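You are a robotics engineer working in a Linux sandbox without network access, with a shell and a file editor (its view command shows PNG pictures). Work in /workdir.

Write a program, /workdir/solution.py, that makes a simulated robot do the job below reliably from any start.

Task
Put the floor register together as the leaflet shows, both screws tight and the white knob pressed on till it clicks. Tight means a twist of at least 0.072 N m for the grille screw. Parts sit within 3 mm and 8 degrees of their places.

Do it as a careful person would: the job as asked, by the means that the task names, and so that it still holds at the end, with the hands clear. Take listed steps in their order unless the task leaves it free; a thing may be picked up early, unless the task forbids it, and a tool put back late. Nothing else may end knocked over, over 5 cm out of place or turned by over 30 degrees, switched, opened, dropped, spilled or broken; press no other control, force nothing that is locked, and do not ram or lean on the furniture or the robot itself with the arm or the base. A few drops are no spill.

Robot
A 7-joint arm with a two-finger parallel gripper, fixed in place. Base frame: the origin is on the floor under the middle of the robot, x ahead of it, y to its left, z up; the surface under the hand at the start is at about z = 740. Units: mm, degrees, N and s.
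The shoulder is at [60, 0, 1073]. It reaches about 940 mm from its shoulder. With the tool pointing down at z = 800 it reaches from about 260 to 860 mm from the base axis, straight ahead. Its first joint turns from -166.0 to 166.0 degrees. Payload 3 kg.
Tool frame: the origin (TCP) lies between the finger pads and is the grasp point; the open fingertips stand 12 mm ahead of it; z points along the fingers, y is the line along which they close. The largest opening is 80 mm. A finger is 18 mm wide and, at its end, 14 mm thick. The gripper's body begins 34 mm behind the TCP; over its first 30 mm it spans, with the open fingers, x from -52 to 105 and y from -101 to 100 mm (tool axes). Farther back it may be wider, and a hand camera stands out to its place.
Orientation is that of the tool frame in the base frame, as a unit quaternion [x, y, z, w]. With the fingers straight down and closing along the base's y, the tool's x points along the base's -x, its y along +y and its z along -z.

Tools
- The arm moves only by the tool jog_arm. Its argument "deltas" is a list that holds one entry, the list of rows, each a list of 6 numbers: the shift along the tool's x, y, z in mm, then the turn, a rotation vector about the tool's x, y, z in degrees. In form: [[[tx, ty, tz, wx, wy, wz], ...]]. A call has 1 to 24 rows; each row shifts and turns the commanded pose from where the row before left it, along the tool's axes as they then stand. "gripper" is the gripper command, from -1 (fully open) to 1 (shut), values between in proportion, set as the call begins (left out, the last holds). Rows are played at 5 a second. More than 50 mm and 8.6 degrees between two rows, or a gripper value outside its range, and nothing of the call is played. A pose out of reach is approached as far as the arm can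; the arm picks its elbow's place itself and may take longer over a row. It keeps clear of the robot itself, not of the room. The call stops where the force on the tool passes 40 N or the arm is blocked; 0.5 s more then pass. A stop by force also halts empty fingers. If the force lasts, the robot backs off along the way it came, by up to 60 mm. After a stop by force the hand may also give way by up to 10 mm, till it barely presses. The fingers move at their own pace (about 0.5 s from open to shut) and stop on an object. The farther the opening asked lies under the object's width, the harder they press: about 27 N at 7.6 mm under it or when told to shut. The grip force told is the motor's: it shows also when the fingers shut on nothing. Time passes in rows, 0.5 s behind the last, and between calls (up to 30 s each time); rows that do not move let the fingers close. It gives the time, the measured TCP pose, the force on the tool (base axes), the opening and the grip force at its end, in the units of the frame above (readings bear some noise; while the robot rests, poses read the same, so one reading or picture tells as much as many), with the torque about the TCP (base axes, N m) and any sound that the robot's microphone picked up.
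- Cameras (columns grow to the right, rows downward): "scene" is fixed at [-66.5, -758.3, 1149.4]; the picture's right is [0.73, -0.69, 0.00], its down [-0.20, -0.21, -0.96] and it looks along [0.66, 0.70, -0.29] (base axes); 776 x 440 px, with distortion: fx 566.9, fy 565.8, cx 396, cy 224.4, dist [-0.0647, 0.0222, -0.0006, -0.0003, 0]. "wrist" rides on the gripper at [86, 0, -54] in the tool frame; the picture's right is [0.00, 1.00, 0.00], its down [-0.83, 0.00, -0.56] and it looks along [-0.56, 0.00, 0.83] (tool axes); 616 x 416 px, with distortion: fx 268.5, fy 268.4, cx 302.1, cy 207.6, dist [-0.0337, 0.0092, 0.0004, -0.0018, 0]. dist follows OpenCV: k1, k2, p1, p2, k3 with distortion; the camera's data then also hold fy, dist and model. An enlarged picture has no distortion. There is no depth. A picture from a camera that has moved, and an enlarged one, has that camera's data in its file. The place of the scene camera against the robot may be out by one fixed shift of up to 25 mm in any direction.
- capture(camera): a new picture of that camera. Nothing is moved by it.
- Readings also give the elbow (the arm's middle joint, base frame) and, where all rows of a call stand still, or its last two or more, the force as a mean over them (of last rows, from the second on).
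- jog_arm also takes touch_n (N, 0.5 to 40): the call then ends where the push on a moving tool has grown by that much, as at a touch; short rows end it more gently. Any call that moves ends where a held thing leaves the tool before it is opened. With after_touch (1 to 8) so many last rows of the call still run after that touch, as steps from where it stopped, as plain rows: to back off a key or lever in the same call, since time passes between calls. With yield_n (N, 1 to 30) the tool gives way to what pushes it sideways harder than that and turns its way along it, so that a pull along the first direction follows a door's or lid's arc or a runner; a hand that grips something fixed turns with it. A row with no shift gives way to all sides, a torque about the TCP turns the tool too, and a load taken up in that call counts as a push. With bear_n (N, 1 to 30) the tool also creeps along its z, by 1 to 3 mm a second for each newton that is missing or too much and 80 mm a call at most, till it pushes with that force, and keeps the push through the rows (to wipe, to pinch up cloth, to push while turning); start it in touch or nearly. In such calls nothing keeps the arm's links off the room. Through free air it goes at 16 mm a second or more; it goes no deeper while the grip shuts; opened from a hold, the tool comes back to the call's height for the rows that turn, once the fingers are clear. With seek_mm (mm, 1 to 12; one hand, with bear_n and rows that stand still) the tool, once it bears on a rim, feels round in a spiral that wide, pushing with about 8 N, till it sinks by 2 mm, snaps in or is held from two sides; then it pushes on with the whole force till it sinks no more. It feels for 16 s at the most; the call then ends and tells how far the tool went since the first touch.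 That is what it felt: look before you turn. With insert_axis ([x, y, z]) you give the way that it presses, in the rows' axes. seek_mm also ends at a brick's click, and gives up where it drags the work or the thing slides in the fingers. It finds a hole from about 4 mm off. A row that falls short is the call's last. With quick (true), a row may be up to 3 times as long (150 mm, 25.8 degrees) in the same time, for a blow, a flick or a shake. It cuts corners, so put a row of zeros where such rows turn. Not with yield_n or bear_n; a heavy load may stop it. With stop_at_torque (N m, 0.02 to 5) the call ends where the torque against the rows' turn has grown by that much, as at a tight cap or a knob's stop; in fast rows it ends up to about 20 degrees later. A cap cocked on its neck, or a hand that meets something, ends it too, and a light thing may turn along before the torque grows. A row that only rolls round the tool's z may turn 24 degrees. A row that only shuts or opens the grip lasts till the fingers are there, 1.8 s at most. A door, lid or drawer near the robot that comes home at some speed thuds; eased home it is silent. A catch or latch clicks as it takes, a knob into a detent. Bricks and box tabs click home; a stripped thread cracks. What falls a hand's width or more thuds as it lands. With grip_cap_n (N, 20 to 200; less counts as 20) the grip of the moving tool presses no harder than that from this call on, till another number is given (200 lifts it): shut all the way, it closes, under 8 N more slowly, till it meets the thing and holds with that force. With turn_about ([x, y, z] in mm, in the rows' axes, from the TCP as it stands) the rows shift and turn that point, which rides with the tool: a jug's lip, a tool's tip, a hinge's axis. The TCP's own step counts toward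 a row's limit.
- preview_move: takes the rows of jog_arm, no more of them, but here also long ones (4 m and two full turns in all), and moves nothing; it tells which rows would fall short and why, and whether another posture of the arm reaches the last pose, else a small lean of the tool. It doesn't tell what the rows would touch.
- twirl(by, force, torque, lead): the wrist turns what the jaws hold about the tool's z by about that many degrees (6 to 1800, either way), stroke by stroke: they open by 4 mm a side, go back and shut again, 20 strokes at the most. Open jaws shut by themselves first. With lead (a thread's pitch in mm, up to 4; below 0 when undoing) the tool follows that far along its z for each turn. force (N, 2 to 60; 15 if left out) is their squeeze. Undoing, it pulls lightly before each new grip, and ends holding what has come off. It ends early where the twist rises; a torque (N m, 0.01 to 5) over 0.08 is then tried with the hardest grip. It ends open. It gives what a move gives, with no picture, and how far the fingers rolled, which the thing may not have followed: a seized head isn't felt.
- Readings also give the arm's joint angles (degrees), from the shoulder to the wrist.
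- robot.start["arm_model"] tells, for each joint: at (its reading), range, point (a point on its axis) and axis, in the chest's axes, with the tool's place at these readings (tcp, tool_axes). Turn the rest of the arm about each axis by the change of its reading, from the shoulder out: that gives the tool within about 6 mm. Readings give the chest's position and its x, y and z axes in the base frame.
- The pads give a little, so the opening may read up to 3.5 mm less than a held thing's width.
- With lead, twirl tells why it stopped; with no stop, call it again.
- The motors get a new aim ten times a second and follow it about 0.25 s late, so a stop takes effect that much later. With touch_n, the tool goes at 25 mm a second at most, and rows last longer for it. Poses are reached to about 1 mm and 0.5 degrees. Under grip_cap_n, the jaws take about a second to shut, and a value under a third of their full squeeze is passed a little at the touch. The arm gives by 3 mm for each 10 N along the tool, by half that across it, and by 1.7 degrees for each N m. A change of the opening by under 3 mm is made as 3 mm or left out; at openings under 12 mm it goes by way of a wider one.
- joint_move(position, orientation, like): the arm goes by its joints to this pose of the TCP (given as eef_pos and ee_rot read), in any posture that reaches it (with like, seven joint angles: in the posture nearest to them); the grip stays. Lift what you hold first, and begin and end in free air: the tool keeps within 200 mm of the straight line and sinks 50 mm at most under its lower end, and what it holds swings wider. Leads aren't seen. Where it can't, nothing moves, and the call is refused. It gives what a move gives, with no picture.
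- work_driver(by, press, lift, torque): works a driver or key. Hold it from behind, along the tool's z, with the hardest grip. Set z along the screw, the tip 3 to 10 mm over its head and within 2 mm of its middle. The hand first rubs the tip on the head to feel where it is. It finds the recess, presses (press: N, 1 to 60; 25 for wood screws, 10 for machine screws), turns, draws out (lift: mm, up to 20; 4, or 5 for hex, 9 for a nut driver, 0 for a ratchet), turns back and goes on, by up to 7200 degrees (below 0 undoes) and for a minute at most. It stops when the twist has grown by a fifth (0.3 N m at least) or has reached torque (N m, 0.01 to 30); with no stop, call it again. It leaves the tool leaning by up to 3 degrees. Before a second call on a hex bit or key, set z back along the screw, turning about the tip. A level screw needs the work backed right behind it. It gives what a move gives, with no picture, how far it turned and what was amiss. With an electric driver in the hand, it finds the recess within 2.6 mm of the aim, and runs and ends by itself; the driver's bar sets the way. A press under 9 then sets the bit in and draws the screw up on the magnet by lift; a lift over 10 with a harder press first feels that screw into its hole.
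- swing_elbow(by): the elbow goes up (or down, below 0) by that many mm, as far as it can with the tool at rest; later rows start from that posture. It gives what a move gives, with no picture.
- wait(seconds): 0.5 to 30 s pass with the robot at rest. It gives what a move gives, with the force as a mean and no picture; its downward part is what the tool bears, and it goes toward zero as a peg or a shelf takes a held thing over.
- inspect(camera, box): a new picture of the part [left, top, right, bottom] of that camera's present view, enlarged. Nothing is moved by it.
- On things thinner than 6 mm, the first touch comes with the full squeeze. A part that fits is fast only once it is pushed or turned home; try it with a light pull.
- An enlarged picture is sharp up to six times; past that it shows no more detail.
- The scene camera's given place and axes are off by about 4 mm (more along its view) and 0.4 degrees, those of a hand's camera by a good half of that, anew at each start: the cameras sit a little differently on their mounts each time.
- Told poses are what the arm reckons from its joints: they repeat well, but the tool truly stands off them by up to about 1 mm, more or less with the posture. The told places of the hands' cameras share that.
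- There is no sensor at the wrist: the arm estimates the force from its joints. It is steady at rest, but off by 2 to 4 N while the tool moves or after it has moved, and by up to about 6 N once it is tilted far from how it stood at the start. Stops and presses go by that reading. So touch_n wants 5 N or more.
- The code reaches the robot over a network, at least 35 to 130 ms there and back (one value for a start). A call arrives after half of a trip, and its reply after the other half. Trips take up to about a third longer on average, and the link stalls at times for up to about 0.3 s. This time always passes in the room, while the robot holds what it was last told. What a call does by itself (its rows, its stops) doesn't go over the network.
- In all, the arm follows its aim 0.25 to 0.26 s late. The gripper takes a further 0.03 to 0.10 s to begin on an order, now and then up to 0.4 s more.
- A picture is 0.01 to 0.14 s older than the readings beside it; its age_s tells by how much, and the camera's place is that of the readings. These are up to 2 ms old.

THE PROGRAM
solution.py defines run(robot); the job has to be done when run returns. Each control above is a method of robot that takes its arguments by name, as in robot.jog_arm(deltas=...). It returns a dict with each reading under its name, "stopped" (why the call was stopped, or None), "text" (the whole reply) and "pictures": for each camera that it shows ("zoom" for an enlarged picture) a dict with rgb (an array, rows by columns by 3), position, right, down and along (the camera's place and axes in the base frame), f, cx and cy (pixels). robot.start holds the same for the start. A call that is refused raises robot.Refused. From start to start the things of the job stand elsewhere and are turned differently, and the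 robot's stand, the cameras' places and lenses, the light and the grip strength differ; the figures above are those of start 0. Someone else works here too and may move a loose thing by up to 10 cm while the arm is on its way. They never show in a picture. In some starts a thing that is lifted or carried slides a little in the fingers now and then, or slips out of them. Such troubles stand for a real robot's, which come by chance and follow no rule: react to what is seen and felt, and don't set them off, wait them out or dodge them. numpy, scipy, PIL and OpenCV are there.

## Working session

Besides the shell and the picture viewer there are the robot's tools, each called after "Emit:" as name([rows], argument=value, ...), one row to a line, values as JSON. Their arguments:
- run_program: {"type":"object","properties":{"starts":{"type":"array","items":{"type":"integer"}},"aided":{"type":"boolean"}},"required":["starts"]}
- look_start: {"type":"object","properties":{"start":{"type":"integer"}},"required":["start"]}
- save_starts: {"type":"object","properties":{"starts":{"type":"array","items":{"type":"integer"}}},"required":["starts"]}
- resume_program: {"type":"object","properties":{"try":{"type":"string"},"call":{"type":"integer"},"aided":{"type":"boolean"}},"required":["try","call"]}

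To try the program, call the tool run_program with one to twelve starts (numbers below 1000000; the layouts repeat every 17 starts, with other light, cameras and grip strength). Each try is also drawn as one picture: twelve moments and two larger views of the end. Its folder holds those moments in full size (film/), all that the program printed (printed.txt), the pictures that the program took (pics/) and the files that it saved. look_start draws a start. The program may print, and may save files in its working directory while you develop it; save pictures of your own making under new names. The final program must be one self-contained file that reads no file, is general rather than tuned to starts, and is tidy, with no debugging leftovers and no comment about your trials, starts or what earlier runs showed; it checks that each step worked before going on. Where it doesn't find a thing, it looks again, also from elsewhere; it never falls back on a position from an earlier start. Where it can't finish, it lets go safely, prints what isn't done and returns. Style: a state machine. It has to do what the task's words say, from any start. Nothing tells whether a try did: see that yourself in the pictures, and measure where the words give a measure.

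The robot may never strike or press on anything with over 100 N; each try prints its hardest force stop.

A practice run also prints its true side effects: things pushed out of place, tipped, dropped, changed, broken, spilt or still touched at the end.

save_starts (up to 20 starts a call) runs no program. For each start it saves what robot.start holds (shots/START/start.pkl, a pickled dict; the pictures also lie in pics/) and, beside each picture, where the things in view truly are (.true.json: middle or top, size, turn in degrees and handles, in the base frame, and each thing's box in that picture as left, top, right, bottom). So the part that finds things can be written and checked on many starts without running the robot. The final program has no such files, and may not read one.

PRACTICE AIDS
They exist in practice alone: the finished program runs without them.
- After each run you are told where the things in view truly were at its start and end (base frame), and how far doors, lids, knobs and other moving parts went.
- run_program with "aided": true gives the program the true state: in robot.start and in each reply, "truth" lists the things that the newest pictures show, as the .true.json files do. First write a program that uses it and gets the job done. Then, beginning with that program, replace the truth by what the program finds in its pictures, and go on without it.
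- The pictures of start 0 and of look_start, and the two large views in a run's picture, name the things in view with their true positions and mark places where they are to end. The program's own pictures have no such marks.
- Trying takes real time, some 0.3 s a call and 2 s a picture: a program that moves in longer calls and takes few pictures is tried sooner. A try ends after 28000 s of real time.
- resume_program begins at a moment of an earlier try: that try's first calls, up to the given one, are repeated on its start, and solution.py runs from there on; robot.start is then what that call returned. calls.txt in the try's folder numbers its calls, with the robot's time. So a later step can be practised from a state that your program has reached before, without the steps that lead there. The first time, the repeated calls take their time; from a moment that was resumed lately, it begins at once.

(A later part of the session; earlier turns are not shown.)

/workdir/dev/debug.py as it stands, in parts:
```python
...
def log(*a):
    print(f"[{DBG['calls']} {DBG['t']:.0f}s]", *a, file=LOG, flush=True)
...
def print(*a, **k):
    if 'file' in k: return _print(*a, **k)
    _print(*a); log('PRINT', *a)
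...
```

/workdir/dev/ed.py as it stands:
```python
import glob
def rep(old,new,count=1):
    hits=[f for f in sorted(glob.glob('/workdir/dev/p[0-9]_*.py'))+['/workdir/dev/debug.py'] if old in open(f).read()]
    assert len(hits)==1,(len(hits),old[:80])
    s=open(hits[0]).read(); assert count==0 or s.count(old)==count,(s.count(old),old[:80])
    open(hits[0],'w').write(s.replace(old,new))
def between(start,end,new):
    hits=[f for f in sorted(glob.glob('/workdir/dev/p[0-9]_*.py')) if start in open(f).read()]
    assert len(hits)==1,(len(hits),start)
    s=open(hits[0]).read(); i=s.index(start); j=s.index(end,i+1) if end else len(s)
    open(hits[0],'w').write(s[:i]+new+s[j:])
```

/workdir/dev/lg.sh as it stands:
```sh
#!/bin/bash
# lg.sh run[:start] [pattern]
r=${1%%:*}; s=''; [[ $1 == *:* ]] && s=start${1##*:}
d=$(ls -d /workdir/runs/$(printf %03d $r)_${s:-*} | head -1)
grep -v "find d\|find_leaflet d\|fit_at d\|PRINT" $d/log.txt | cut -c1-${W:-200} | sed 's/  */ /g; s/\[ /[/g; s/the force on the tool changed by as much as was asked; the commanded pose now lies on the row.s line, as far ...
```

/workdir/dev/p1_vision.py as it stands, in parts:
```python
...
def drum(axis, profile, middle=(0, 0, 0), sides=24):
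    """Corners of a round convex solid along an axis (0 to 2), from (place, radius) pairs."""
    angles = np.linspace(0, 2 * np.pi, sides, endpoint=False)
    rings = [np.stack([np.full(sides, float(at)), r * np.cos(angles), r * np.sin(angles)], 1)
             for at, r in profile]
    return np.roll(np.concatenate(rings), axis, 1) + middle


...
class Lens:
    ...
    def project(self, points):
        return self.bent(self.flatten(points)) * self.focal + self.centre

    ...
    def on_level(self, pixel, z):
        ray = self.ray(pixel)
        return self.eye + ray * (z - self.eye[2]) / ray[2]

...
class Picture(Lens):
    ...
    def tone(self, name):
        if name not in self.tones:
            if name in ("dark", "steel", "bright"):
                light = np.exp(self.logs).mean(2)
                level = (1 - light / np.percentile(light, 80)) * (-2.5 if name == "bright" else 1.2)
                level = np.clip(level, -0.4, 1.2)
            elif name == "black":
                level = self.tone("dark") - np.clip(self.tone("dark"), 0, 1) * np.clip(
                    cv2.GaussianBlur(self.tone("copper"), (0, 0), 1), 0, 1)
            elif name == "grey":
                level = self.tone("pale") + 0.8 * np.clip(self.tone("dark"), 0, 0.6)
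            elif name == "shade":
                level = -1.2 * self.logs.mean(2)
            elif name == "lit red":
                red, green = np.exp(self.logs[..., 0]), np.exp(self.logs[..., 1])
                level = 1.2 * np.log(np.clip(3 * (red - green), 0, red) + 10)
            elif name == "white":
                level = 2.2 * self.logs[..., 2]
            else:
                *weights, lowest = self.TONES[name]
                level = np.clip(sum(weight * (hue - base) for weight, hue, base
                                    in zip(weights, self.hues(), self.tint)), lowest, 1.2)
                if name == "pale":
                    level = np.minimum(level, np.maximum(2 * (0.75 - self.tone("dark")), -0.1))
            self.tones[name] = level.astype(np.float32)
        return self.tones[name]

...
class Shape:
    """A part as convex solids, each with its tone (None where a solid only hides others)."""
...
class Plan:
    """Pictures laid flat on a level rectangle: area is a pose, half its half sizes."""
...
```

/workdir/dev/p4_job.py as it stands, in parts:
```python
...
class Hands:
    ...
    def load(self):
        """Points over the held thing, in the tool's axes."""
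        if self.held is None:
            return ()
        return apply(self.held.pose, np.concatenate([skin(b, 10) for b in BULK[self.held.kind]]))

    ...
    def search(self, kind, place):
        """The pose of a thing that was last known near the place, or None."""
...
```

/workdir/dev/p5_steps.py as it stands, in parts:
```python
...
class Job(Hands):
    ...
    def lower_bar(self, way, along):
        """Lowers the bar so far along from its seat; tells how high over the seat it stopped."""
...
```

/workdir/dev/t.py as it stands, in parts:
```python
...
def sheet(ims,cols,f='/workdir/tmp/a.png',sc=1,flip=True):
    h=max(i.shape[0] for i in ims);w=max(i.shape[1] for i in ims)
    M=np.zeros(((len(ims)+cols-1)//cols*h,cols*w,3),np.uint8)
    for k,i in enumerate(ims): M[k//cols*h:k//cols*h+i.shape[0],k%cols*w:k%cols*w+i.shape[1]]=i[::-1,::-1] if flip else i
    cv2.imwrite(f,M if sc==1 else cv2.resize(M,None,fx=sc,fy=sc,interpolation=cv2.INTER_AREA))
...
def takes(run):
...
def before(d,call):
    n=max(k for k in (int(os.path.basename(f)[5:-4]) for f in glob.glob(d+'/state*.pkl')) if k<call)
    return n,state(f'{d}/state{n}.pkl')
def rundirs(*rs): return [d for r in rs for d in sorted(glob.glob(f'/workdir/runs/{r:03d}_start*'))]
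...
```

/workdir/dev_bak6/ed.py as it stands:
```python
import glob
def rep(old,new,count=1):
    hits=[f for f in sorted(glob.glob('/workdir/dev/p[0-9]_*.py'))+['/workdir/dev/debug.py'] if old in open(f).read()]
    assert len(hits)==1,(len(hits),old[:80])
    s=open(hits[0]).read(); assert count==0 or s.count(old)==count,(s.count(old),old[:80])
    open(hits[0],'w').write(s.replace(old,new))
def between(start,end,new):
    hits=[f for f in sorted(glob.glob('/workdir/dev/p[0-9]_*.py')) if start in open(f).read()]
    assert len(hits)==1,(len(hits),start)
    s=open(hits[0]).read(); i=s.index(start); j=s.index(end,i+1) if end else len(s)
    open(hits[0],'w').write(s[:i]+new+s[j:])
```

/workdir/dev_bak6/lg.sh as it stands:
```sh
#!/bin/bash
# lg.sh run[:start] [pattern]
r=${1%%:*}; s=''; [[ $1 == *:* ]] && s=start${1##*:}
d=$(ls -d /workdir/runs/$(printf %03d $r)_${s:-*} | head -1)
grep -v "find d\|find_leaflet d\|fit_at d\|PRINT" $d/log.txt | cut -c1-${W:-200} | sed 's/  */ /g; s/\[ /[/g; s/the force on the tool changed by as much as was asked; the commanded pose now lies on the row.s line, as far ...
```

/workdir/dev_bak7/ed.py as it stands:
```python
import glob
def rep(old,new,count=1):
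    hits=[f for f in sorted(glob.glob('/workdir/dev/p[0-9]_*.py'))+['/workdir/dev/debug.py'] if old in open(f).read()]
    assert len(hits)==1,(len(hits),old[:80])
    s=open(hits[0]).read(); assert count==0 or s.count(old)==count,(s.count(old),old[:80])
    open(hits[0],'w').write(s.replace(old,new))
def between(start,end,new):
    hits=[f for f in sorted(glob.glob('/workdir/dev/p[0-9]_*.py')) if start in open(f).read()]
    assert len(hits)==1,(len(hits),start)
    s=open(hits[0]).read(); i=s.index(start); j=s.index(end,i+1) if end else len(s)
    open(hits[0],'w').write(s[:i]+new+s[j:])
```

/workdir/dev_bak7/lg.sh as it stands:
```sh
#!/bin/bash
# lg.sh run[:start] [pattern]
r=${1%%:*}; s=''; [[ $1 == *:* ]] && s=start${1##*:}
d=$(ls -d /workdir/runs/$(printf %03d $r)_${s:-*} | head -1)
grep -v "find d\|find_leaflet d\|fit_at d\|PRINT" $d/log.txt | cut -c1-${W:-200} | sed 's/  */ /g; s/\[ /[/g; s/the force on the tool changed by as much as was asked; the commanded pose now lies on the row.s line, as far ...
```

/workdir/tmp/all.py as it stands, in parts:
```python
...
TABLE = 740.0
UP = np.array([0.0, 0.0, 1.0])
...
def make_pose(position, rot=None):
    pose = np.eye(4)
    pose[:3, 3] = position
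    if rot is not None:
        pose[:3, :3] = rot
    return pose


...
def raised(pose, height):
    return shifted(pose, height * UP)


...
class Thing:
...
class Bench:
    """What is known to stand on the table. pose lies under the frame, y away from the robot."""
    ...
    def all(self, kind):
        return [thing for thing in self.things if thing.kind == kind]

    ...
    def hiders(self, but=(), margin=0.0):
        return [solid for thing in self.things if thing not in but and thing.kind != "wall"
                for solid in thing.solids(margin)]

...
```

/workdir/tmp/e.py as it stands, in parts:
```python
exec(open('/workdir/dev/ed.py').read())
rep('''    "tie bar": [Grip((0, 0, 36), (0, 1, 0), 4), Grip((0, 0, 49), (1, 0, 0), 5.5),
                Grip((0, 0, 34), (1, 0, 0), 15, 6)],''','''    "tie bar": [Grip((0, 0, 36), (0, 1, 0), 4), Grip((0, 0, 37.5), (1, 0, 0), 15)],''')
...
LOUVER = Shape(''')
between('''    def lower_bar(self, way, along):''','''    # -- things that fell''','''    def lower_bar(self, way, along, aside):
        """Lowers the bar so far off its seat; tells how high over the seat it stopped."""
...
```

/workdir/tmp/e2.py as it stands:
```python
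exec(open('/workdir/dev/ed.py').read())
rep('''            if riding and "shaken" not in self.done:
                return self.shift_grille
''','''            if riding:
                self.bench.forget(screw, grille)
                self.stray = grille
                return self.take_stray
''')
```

```bash
cd /workdir; python3 - <<'EOF'
s=open('tmp/e.py').read()
i=s.index("between('''    def lower_bar(self, way, along):'''")
s="exec(open('/workdir/dev/ed.py').read())\n"+s[i:].replace("'''    # -- things that fell'''","None",1)
open('tmp/e2.py','w').write(s)
EOF
python3 tmp/e2.py; python3 dev/lint.py | grep -v "unused local\|undefined log"; tail -5 dev/p5_steps.py; head -3 dev/p6_screws.py; W=170 dev/lg.sh 52:191 "knob\|KNOB" | head -40
```

```text
used once: []
unknown attrs: {'TONES'}
long lines 7 of 2590
        if not self.bar_seated():
            self.done.remove("tie bar")
            raise self.lose(self.bench.all("tie bar")[0], "the tie bar does not sit on the pins")
        return self.clear_screws

    # -- loose screws

    def find_screws(self, count):
[716 1689s] STEP take_knob
[719 1694s] fit#122 KNOB refit d [0.56 0.14 0. 0. 0. 0. ] score 0.92 n 111 at [599.13 -257.88 740. ] -90.5
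[725 1704s] STEP set_knob_on
[728 1711s] TROUBLE set_knob_on the arm stopped: the held thing left the tool (injected)
[742 1734s] fit#123 KNOB_BODY locate_knob[0.41, 0.39, 0.38, 0.38, 0.38] d [0. 0. -9. 0. 0. 0.] score 0.41 n 0 at [552.97 -3.94 799.02] 140.0
[751 1752s] fit#124 KNOB_BODY locate_knob[0.35, 0.35, 0.34, 0.32, 0.32] d [0. 0. -9. 0. 0. 0.] score 0.35 n 0 at [541.63 -18.23 816.25] -90.0
[760 1770s] fit#125 KNOB_BODY locate_knob[0.44, 0.41, 0.39, 0.38, 0.35] d [0. 0. -9. 0. 0. 0.] score 0.44 n 0 at [555.95 65.61 806.88] 180.0
[772 1792s] fit#126 KNOB_BODY locate_knob[0.07, 0.07, 0.07, 0.07, 0.07] d [0. 0. -9. 0. 0. 0.] score 0.07 n 0 at [432.58 58.61 750.21] 150.0
[784 1814s] fit#127 KNOB_BODY locate_knob[0.69, 0.61, 0.6, 0.59, 0.49] d [0. 0. -9. 0. 0. 0.] score 0.69 n 0 at [609.69 66.65 806.75] 0.0
[784 1814s] SEARCH knob [27.2 -99.31 82.2 ] -> (array([-16.75, 14.28, 66.75]), 'x', array([-0., 0., -1.]), 'z', array([-0., 1., 0.])) []
[794 1840s] TROUBLE take_stray the fingers missed the knob
[809 1870s] fit#128 KNOB_BODY locate_knob[0.54, 0.52, 0.47, 0.41, 0.41] d [0. 0. -9. 0. 0. 0.] score 0.54 n 0 at [606.2 137.87 810.17] 0.0
[809 1870s] SEARCH knob [-16.75 14.28 66.75] -> (array([-87.97, 10.77, 70.17]), 'x', array([-0., 0., -1.]), 'z', array([-0., 1., 0.])) []
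[819 1895s] TROUBLE take_stray the fingers missed the knob
[834 1924s] fit#129 KNOB_BODY locate_knob[0.54, 0.52, 0.52, 0.52, 0.46] d [0. 0. -9. 0. 0. 0.] score 0.54 n 0 at [599.93 105.62 806.27] 0.0
[834 1924s] SEARCH knob [-87.97 10.77 70.17] -> (array([-55.72, 4.51, 66.27]), 'x', array([-0., 0., -1.]), 'z', array([-0., 1., 0.])) []
[843 1948s] TROUBLE take_stray the fingers missed the knob
[858 1976s] fit#130 KNOB_BODY locate_knob[0.53, 0.52, 0.52, 0.5, 0.42] d [0. -0. -9. 0. 0. 0.] score 0.53 n 0 at [616.47 37.08 807.47] 180.0
[858 1976s] SEARCH knob [-55.72 4.51 66.27] -> (array([12.81, 21.08, 67.47]), 'x', array([0., -0., -1.]), 'z', array([0., -1., 0.])) []
[865 1993s] TROUBLE take_stray the fingers missed the knob
[879 2016s] fit#131 KNOB_BODY locate_knob[0.63, 0.62, 0.58, 0.53, 0.48] d [0. 0. -9. 0. 0. 0.] score 0.63 n 0 at [614.98 56.95 800.11] 90.0
[879 2016s] SEARCH knob [12.81 21.08 67.47] -> (array([-7.05, 19.58, 60.11]), 'x', array([-0., -0., -1.]), 'z', array([-1., -0., 0.])) []
[886 2061s] TROUBLE take_stray something is in the way of the knob
[900 2085s] fit#132 KNOB_BODY locate_knob[0.49, 0.48, 0.44, 0.43, 0.39] d [0. 0. -9. 0. 0. 0.] score 0.49 n 0 at [623.66 -36.24 816.78] 180.0
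[909 2103s] fit#133 KNOB_BODY locate_knob[0.55, 0.54, 0.54, 0.43, 0.42] d [0. 0. -9. 0. 0. 0.] score 0.55 n 0 at [607.08 136.78 809.79] 0.0
[909 2103s] SEARCH knob [-7.05 19.58 60.11] -> (array([-86.88, 11.64, 69.79]), 'x', array([-0., 0., -1.]), 'z', array([-0., 1., 0.])) []
[917 2126s] TROUBLE take_stray the fingers missed the knob
[932 2155s] fit#134 KNOB_BODY locate_knob[0.59, 0.53, 0.53, 0.47, 0.44] d [0. 0. -9. 0. 0. 0.] score 0.59 n 0 at [606.44 115.02 809.52] -90.0
[932 2155s] SEARCH knob [-86.88 11.64 69.79] -> (array([-65.12, 11.02, 69.52]), 'x', array([0., 0., -1.]), 'z', array([1., 0., 0.])) []
[940 2175s] TROUBLE take_stray the fingers missed the knob
[954 2200s] fit#135 KNOB_BODY locate_knob[0.56, 0.52, 0.49, 0.48, 0.46] d [0. 0. -9. 0. 0. 0.] score 0.56 n 0 at [608.69 93.13 808.34] 90.0
[954 2200s] SEARCH knob [-65.12 11.02 69.52] -> (array([-43.24, 13.27, 68.34]), 'x', array([-0., -0., -1.]), 'z', array([-1., -0., 0.])) []
[963 2221s] TROUBLE take_stray the fingers missed the knob
[977 2246s] fit#136 KNOB_BODY locate_knob[0.58, 0.57, 0.56, 0.53, 0.46] d [0. 0. -9. 0. 0. 0.] score 0.58 n 0 at [608.84 25.39 809.18] 90.0
[977 2246s] SEARCH knob [-43.24 13.27 68.34] -> (array([24.51, 13.46, 69.18]), 'x', array([-0., -0., -1.]), 'z', array([-1., -0., 0.])) []
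```

```bash
cd /workdir; cat > tmp/x.py <<'EOF'
exec(open('/workdir/dev/t.py').read())
import re
out=[]
for run in (46,48,52):
  for d in rundirs(run):
    T=None
    for l in open(d+'/log.txt'):
        if 'locate_knob' in l:
            c=int(l[1:].split()[0]); T=T or takes(d); n,job=before(d,c)
            P=[p for p in T if p.call<=c][-3:]
            wide=[p for p in T if n<p.call<=c and 'search_small' in str(p.who)]
            out.append((d[-3:],c,job.bench.pose,[(t.kind,t.pose) for t in job.bench.things],P,wide[-1] if wide else None,float(l.split('score')[1].split()[0])))
            print(d[-3:],c,out[-1][-1],l.split(' at ')[1].strip(),P[0].who,len(wide))
for o in out:
    for p in o[4]+[o[5]]:
        if p is not None: p.tones={}
pickle.dump(out,open('/workdir/tmp/knobs.pkl','wb'))
EOF
time python3 tmp/x.py
```

```text
154 957 0.34 [500.62 -50.84 809.62] 130.0 snap 0
154 966 0.37 [478.73 -73.42 814.42] 0.0 snap 0
154 975 0.36 [499.23  -8.58 813.8 ] 180.0 snap 0
154 987 0.76 [425.22 -95.33 749.73] -120.0 snap 0
154 1018 0.81 [ 421.47 -230.4   739.04] 0.0 snap 0
156 632 0.46 [ 316.38 -443.64  808.16] -40.0 snap 0
156 641 0.42 [ 324.27 -397.39  818.05] 50.0 snap 0
156 650 0.46 [ 292.97 -436.89  818.19] 90.0 snap 0
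156 662 0.39 [ 339.77 -477.73  818.6 ] 130.0 snap 0
156 671 0.4 [ 361.78 -436.09  806.96] 0.0 snap 0
156 680 0.51 [ 249.65 -468.12  763.26] 180.0 snap 0
156 707 0.93 [ 178.05 -418.27  738.85] 0.0 snap 0
160 633 0.53 [818.04 267.06 755.19] 180.0 snap 0
160 660 0.83 [777.95  85.18 738.84] 0.0 snap 0
161 525 0.33 [ 596.74 -138.41  803.93] 140.0 snap 0
161 534 0.89 [ 648.8  -173.96  738.71] 0.0 snap 0
161 563 0.94 [ 416.63 -217.77  738.84] 0.0 snap 0
187 861 0.4 [556.28  66.84 806.78] 180.0 snap 0
187 870 0.33 [534.39   0.17 820.12] 90.0 snap 0
187 879 0.3 [539.62 -12.4  812.7 ] -90.0 snap 0
187 891 0.65 [473.94  71.49 749.66] -10.0 snap 0
187 919 0.64 [425.36 100.98 749.15] -40.0 snap 0
187 947 1.02 [446.65  84.96 743.25] 0.0 snap 0
187 975 0.81 [425.36 113.31 748.72] -60.0 snap 0
187 1002 0.94 [418.97 107.23 753.56] 180.0 snap 0
187 1027 0.93 [425.04 105.38 739.22] 0.0 snap 0
188 627 0.8 [ 732.26 -249.49  749.34] -170.0 snap 0
188 653 0.97 [ 642.07 -227.98  753.07] 180.0 snap 0
188 680 0.95 [ 643.86 -224.89  739.18] 0.0 snap 0
191 742 0.41 [552.97  -3.94 799.02] 140.0 snap 0
191 751 0.35 [541.63 -18.23 816.25] -90.0 snap 0
191 760 0.44 [555.95  65.61 806.88] 180.0 snap 0
191 772 0.07 [432.58  58.61 750.21] 150.0 snap 0
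191 784 0.69 [609.69  66.65 806.75] 0.0 snap 0
191 809 0.54 [606.2  137.87 810.17] 0.0 snap 0
191 834 0.54 [599.93 105.62 806.27] 0.0 snap 0
191 858 0.53 [616.47  37.08 807.47] 180.0 snap 0
191 879 0.63 [614.98  56.95 800.11] 90.0 snap 0
191 900 0.49 [623.66 -36.24 816.78] 180.0 snap 0
191 909 0.55 [607.08 136.78 809.79] 0.0 snap 0
191 932 0.59 [606.44 115.02 809.52] -90.0 snap 0
191 954 0.56 [608.69  93.13 808.34] 90.0 snap 0
191 977 0.58 [608.84  25.39 809.18] 90.0 snap 0
195 737 0.47 [ 587.55 -142.14  799.02] 180.0 snap 0
195 746 0.95 [ 648.54 -173.88  753.5 ] 180.0 snap 0
195 771 0.46 [ 514.62 -105.63  815.  ] 90.0 snap 0
195 780 0.38 [ 505.54 -148.44  818.85] 0.0 snap 0
195 789 0.46 [ 556.84 -139.6   807.28] 180.0 snap 0
195 801 0.47 [ 576.66 -147.5   820.12] 180.0 snap 0
195 810 0.45 [ 570.28 -105.38  814.6 ] 90.0 snap 0
195 819 0.54 [ 560.78 -126.05  815.86] 0.0 snap 0
195 841 0.58 [558.01 -68.26 805.03] 90.0 snap 0
195 865 0.46 [554.75  25.5  815.04] 90.0 snap 0
195 874 0.48 [557.57 -97.23 804.5 ] 90.0 snap 0
195 883 0.52 [547.02 -51.59 812.1 ] 0.0 snap 0
195 905 0.49 [552.11 -93.05 809.52] 90.0 snap 0
195 914 0.51 [553.17 -42.71 814.66] -90.0 snap 0
195 937 0.52 [546.95 -50.74 812.25] 0.0 snap 0
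195 959 0.5 [552.06 -61.07 816.96] 90.0 snap 0
195 981 0.47 [541.64  37.42 810.2 ] 0.0 snap 0
195 990 0.48 [557.6  -76.8  805.13] -90.0 snap 0
195 999 0.49 [564.57 -51.16 812.06] 180.0 snap 0
195 1011 0.51 [568.87 -78.51 817.72] -90.0 snap 0
195 1035 0.49 [555.41  24.44 816.28] 90.0 snap 0
195 1044 0.42 [558.03 -97.71 804.15] 90.0 snap 0
195 1053 0.54 [547.21 -52.37 813.95] 0.0 snap 0
196 694 0.66 [ 493.28 -454.26  749.89] 50.0 snap 0
196 722 1.0 [ 506.   -434.52  738.32] 0.0 snap 0
real	0m16.206s
user	0m13.233s
sys	0m2.629s
```

```bash
cd /workdir; cat > tmp/x.py <<'EOF'
exec(open('/workdir/dev/t.py').read())
out=[]
for run in (46,48,52):
  for d in rundirs(run):
    T=None; last=None
    for l in open(d+'/log.txt'):
        if 'locate_knob' in l:
            c=int(l[1:].split()[0]); T=T or takes(d); n,job=before(d,c)
            P=[p for p in T if n<p.call<=c]
            if n!=last and sum(o[0]==d[-3:] for o in out)<3: out.append((d[-3:],c,job.bench.pose,[(t.kind,t.pose) for t in job.bench.things],P[0]))
            last=n
pickle.dump(out,open('/workdir/tmp/knobwide.pkl','wb'))
sheet([cv2.putText(cv2.resize(o[4].rgb[::-1,::-1,::-1],(480,324)),f'{o[0]} {o[1]}',(5,20),0,.6,(0,0,255),2) for o in out][:20],4,flip=False)
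print(len(out))
EOF
python3 tmp/x.py
```

```text
22
```

View /workdir/tmp/a.png

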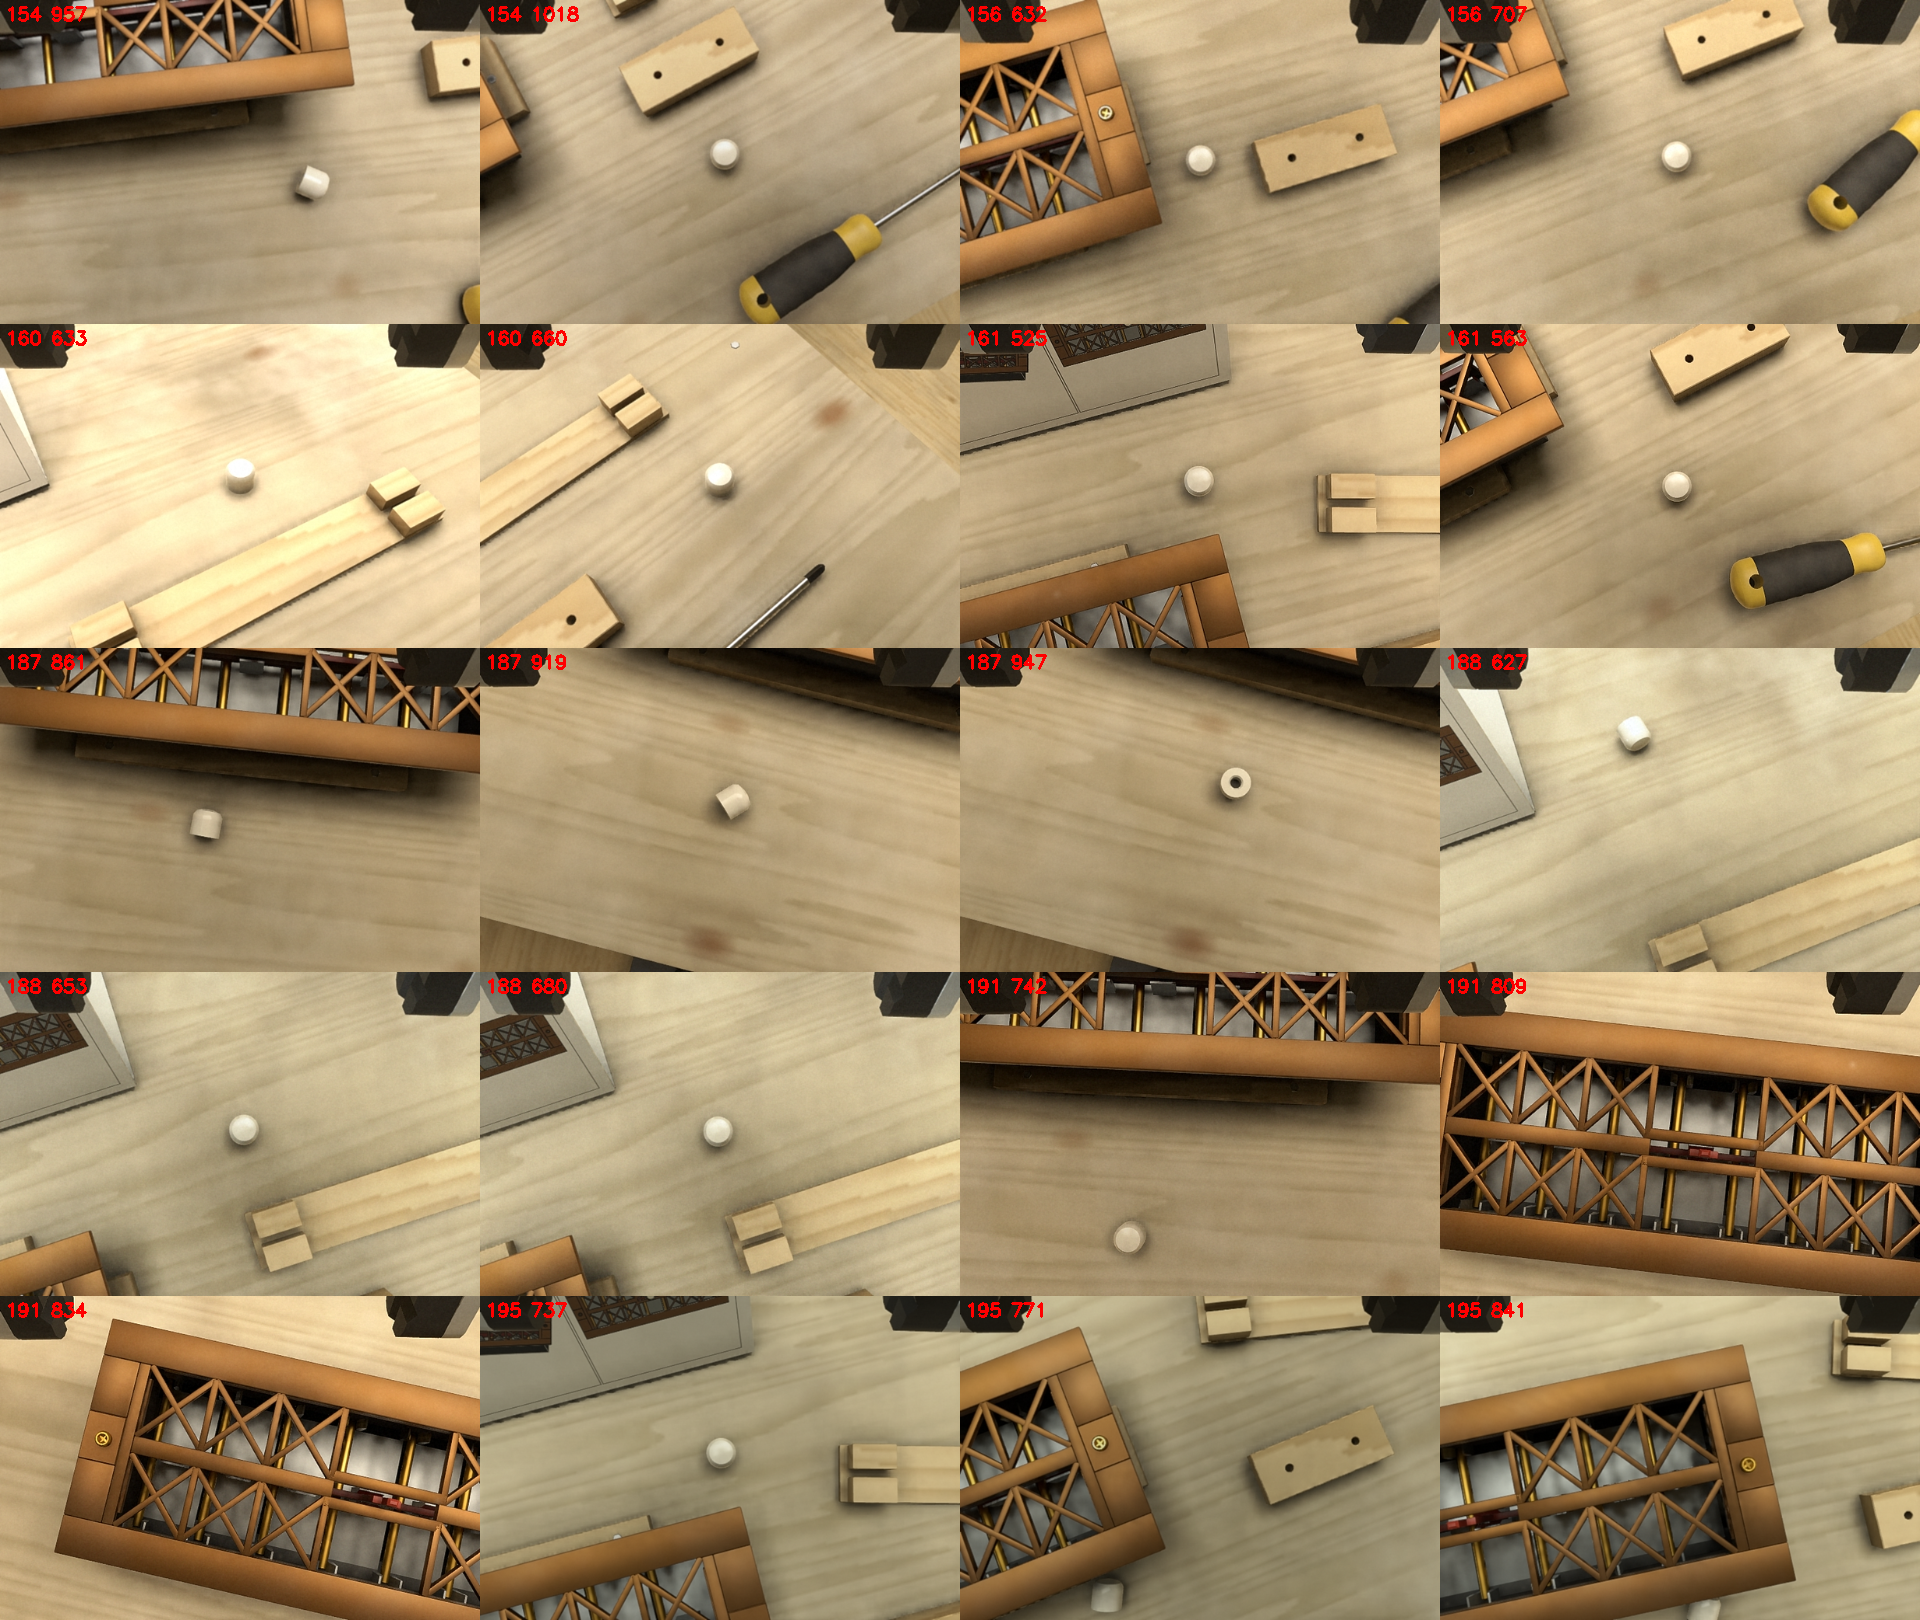

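```bash
cd /workdir; for r in 46:156 48:156 46:160 48:160 48:161 46:161 52:195; do ls -d runs/0${r%%:*}_start${r##*:} >/dev/null 2>&1 && { echo == $r; W=170 dev/lg.sh $r "KNOB \|TROUBLE.*knob\|SEARCH knob" | head -8; }; done; cat > tmp/x.py <<'EOF'
exec(open('/workdir/dev/t.py').read())
K=pickle.load(open('/workdir/tmp/knobs.pkl','rb'))
want=[('156',680),('156',707),('160',633),('160',660),('187',891),('187',919),('187',947),('187',1002),('195',746),('191',784),('191',772),('196',694)]
ims=[]
for w in want:
    o=[o for o in K if o[:2]==w][0]
    for p in o[4]: ims.append(cv2.putText(cv2.resize(p.rgb[::-1,::-1,::-1],(300,203)),f'{o[0]} {o[1]} {o[6]}',(5,20),0,.6,(0,0,255),2))
sheet(ims,6,flip=False)
EOF
python3 tmp/x.py
```

```text
== 46:156
[618 1426s] TROUBLE take_knob the knob does not stand handy
[680 1536s] SEARCH knob [206.68 -36.99 0. ] -> (array([205.25, -35.99, 5.26]), 'x', array([-0.71, 0.71, 0. ]), 'z', array([0., 0., 1.])) []
[707 1584s] SEARCH knob [221.01 -124.28 5.36] -> (array([220.64, -121.88, -1.15]), 'x', array([-0.71, 0.71, 0. ]), 'z', array([0., 0., 1.])) []
[710 1591s] fit#128 KNOB refit d [-0.88 0.92 0. 0. 0. 0. ] score 0.93 n 96 at [177.17 -417.35 740. ] 0.0
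== 46:160
[619 1420s] TROUBLE take_knob the knob does not stand handy
[633 1443s] SEARCH knob [338.9 121.05 0. ] -> (array([340.7 , 122.19, -2.81]), 'x', array([0.71, 0.71, 0. ]), 'z', array([0., 0., 1.])) []
[660 1500s] SEARCH knob [440.04 -34.84 -0.19] -> (array([440.82, -34.86, -1.16]), 'x', array([0.71, 0.71, 0. ]), 'z', array([0., 0., 1.])) []
[663 1508s] fit#110 KNOB refit d [-1.17 -0.13 0. 0. 0. 0. ] score 0.97 n 102 at [776.78 85.04 740. ] 0.0
== 48:161
[511 1288s] TROUBLE take_knob the knob does not stand handy
[534 1327s] SEARCH knob [173.42 102.83 0. ] -> (array([174.93, 105.46, -1.29]), 'x', array([-0., 1., 0.]), 'z', array([0., 0., 1.])) []
[563 1384s] SEARCH knob [219.88 -125.96 0.3 ] -> (array([219.06, -126.66, -1.16]), 'x', array([-0., 1., 0.]), 'z', array([0., 0., 1.])) []
[566 1392s] fit#139 KNOB refit d [-1.24 -0.46 0. 0. 0. 0. ] score 0.93 n 118 at [415.39 -218.23 740. ] 0.0
[615 1464s] TROUBLE set_knob_on the knob does not go onto the stem
== 52:195
[723 1727s] TROUBLE take_knob the knob does not stand handy
[746 1764s] SEARCH knob [171.55 103.72 0. ] -> (array([173.87, 104.32, -4.5 ]), 'x', array([-0., 1., 0.]), 'z', array([0., 0., 1.])) []
[819 1898s] SEARCH knob [212.52 -23.43 75.5 ] -> (array([126.15, 16.5 , 75.86]), 'x', array([-0., 0., -1.]), 'z', array([-0., 1., 0.])) []
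[827 1916s] TROUBLE take_stray the fingers missed the knob
[841 1938s] SEARCH knob [126.15 16.5 75.86] -> (array([68.36, 13.67, 65.03]), 'x', array([-0., -0., -1.]), 'z', array([-1., -0., 0.])) []
[851 1958s] TROUBLE take_stray the fingers missed the knob
[883 2017s] SEARCH knob [68.36 13.67 65.03] -> (array([51.7 , 2.66, 72.1 ]), 'x', array([-0., 0., -1.]), 'z', array([-0., 1., 0.])) []
[891 2035s] TROUBLE take_stray the fingers missed the knob
```

View /workdir/tmp/a.png

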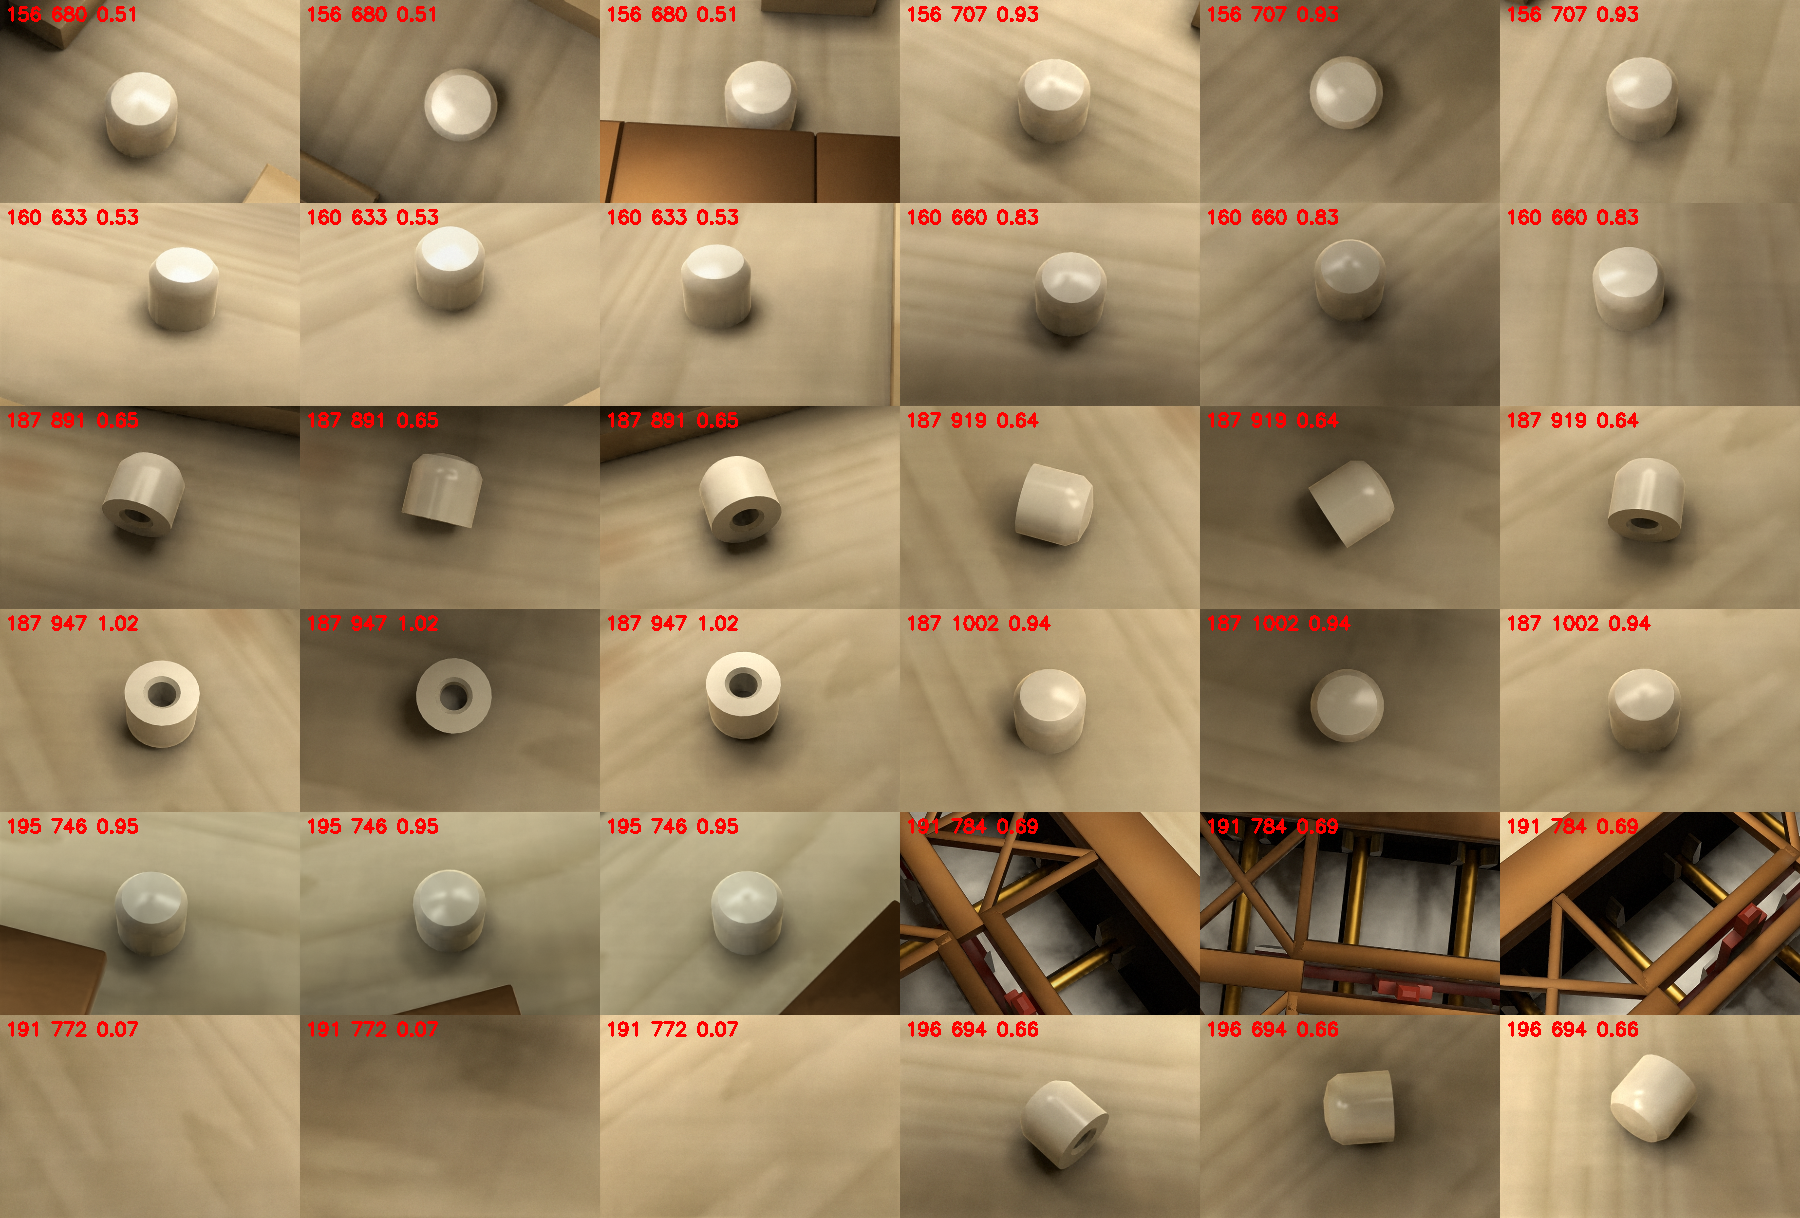

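```bash
cd /workdir; cat > tmp/e.py <<'EOF'
exec(open('/workdir/dev/ed.py').read())
rep('''                level = 2.2 * self.logs[..., 2]
''','''                level = 2.2 * (self.logs[..., 2] - np.percentile(self.logs[..., 2], 65))
''')
EOF
python3 tmp/e.py; cat > tmp/x.py <<'EOF'
exec(open('/workdir/dev/t.py').read())
W=pickle.load(open('/workdir/tmp/knobwide.pkl','rb'))
ims=[]
for s,c,bp,th,p in W:
    p.tones={}; bench=Bench(bp); bench.things=[Thing(*t) for t in th]
    spot=p.on_level(p.size/2,TABLE)
    p.tones['knob']=(0.6*np.clip(p.tone('white'),-0.3,1.2)+0.6*p.tone('pale')).astype(np.float32)
    line=f'{s} {c}'
    for tone in ('pale','white','knob'):
        sh=Shape((tone,drum(2,[(17.8,8.5),(18,8.5)])))
        plan=Plan([p],make_pose(spot+14*UP),(200,200),1,bench.hiders(bench.all('grille'),2))
        m=plan.search(sh,range(1),5,(30,30),3,0.05)
        line+=f' | {tone} '+' '.join(f'{v:.2f}@{p.project(q[:3,3]).round().astype(int)}'.replace(' ','') if i==0 else f'{v:.2f}' for i,(q,v) in enumerate(m))
    g=bench.all('grille')[0]
    plan=Plan([p],raised(g.pose,25),(170,62),1)
    m=plan.search(Shape(('white',drum(2,[(17.8,8.5),(18,8.5)]))),range(1),5,(30,30),2,0.05)
    print(line,'| top',[round(v,2) for q,v in m])
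EOF
python3 tmp/x.py
```

```text
154 957 | pale 0.56@[215182] 0.15 0.13 | white 0.97@[215182] 0.30 0.29 | knob 0.91@[215182] 0.22 0.21 | top [0.42, 0.39]
154 1018 | pale 0.63@[301218] 0.11 0.10 | white 0.93@[301218] 0.16 0.16 | knob 0.90@[301218] 0.13 0.13 | top []
156 632 | pale 0.63@[307210] 0.15 0.14 | white 1.09@[307210] 0.29 0.26 | knob 1.02@[307210] 0.22 0.20 | top [0.3, 0.17]
156 707 | pale 0.68@[313215] 0.14 0.13 | white 1.02@[313216] 0.19 0.18 | knob 0.98@[313215] 0.17 0.14 | top [0.13, 0.07]
160 633 | pale 0.91@[307216] 0.22 0.15 | white 0.69@[307216] 0.14 0.14 | knob 0.96@[307216] 0.21 0.16 | top []
160 660 | pale 0.82@[309212] 0.15 0.14 | white 0.95@[309214] 0.19 0.15 | knob 0.97@[309212] 0.15 0.15 | top []
161 525 | pale 0.59@[309214] 0.14 0.11 | white 0.92@[309214] 0.23 0.19 | knob 0.90@[309214] 0.16 0.14 | top [0.08, 0.08]
161 563 | pale 0.63@[312208] 0.14 0.13 | white 0.93@[312208] 0.22 0.18 | knob 0.91@[312208] 0.16 0.16 | top [0.16, 0.08]
187 861 | pale 0.48@[348191] 0.14 0.12 | white 0.99@[348189] 0.17 0.17 | knob 0.87@[348189] 0.16 0.16 | top [0.51, 0.3]
187 919 | pale 0.50@[290219] 0.13 0.11 | white 0.89@[290221] 0.14 0.13 | knob 0.82@[290219] 0.14 0.12 | top []
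187 947 | pale 0.36@[265240] 0.12 0.11 | white 0.62@[263240] 0.15 0.13 | knob 0.59@[263240] 0.14 0.13 | top []
188 627 | pale 0.78@[364301] 0.12 0.10 | white 0.83@[364301] 0.17 0.15 | knob 0.86@[364301] 0.16 0.15 | top []
188 653 | pale 0.58@[303212] 0.13 0.11 | white 0.83@[302214] 0.14 0.14 | knob 0.84@[304214] 0.14 0.14 | top [0.07]
188 680 | pale 0.58@[310210] 0.13 0.11 | white 0.85@[311211] 0.15 0.14 | knob 0.85@[311211] 0.14 0.14 | top [0.08]
191 742 | pale 0.49@[39578] 0.14 0.13 | white 0.98@[39578] 0.23 0.16 | knob 0.88@[39578] 0.18 0.15 | top [0.49, 0.3]
191 809 | pale 0.16@[374357] 0.13 0.13 | white 0.57@[30318] 0.56 0.52 | knob 0.45@[503369] 0.45 0.42 | top [0.83, 0.64]
191 834 | pale 0.17@[440388] 0.16 0.15 | white 0.54@[442389] 0.47 0.44 | knob 0.41@[442389] 0.32 0.32 | top [0.86, 0.79]
195 737 | pale 0.57@[308214] 0.15 0.10 | white 0.98@[306215] 0.17 0.17 | knob 0.93@[306215] 0.15 0.14 | top [0.1, 0.08]
195 771 | pale 0.49@[42335] 0.15 0.14 | white 0.52@[585334] 0.47 0.36 | knob 0.56@[42333] 0.37 0.26 | top [0.25, 0.14]
195 841 | pale 0.41@[27619] 0.15 0.15 | white 0.33@[585336] 0.33 0.23 | knob 0.41@[27617] 0.26 0.21 | top [0.63, 0.32]
196 694 | pale 0.50@[192213] 0.08 0.07 | white 0.76@[193215] 0.13 0.13 | knob 0.74@[193215] 0.12 0.11 | top []
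196 722 | pale 0.63@[319204] 0.12 0.11 | white 0.93@[320206] 0.18 0.16 | knob 0.92@[320206] 0.13 0.13 | top []
```

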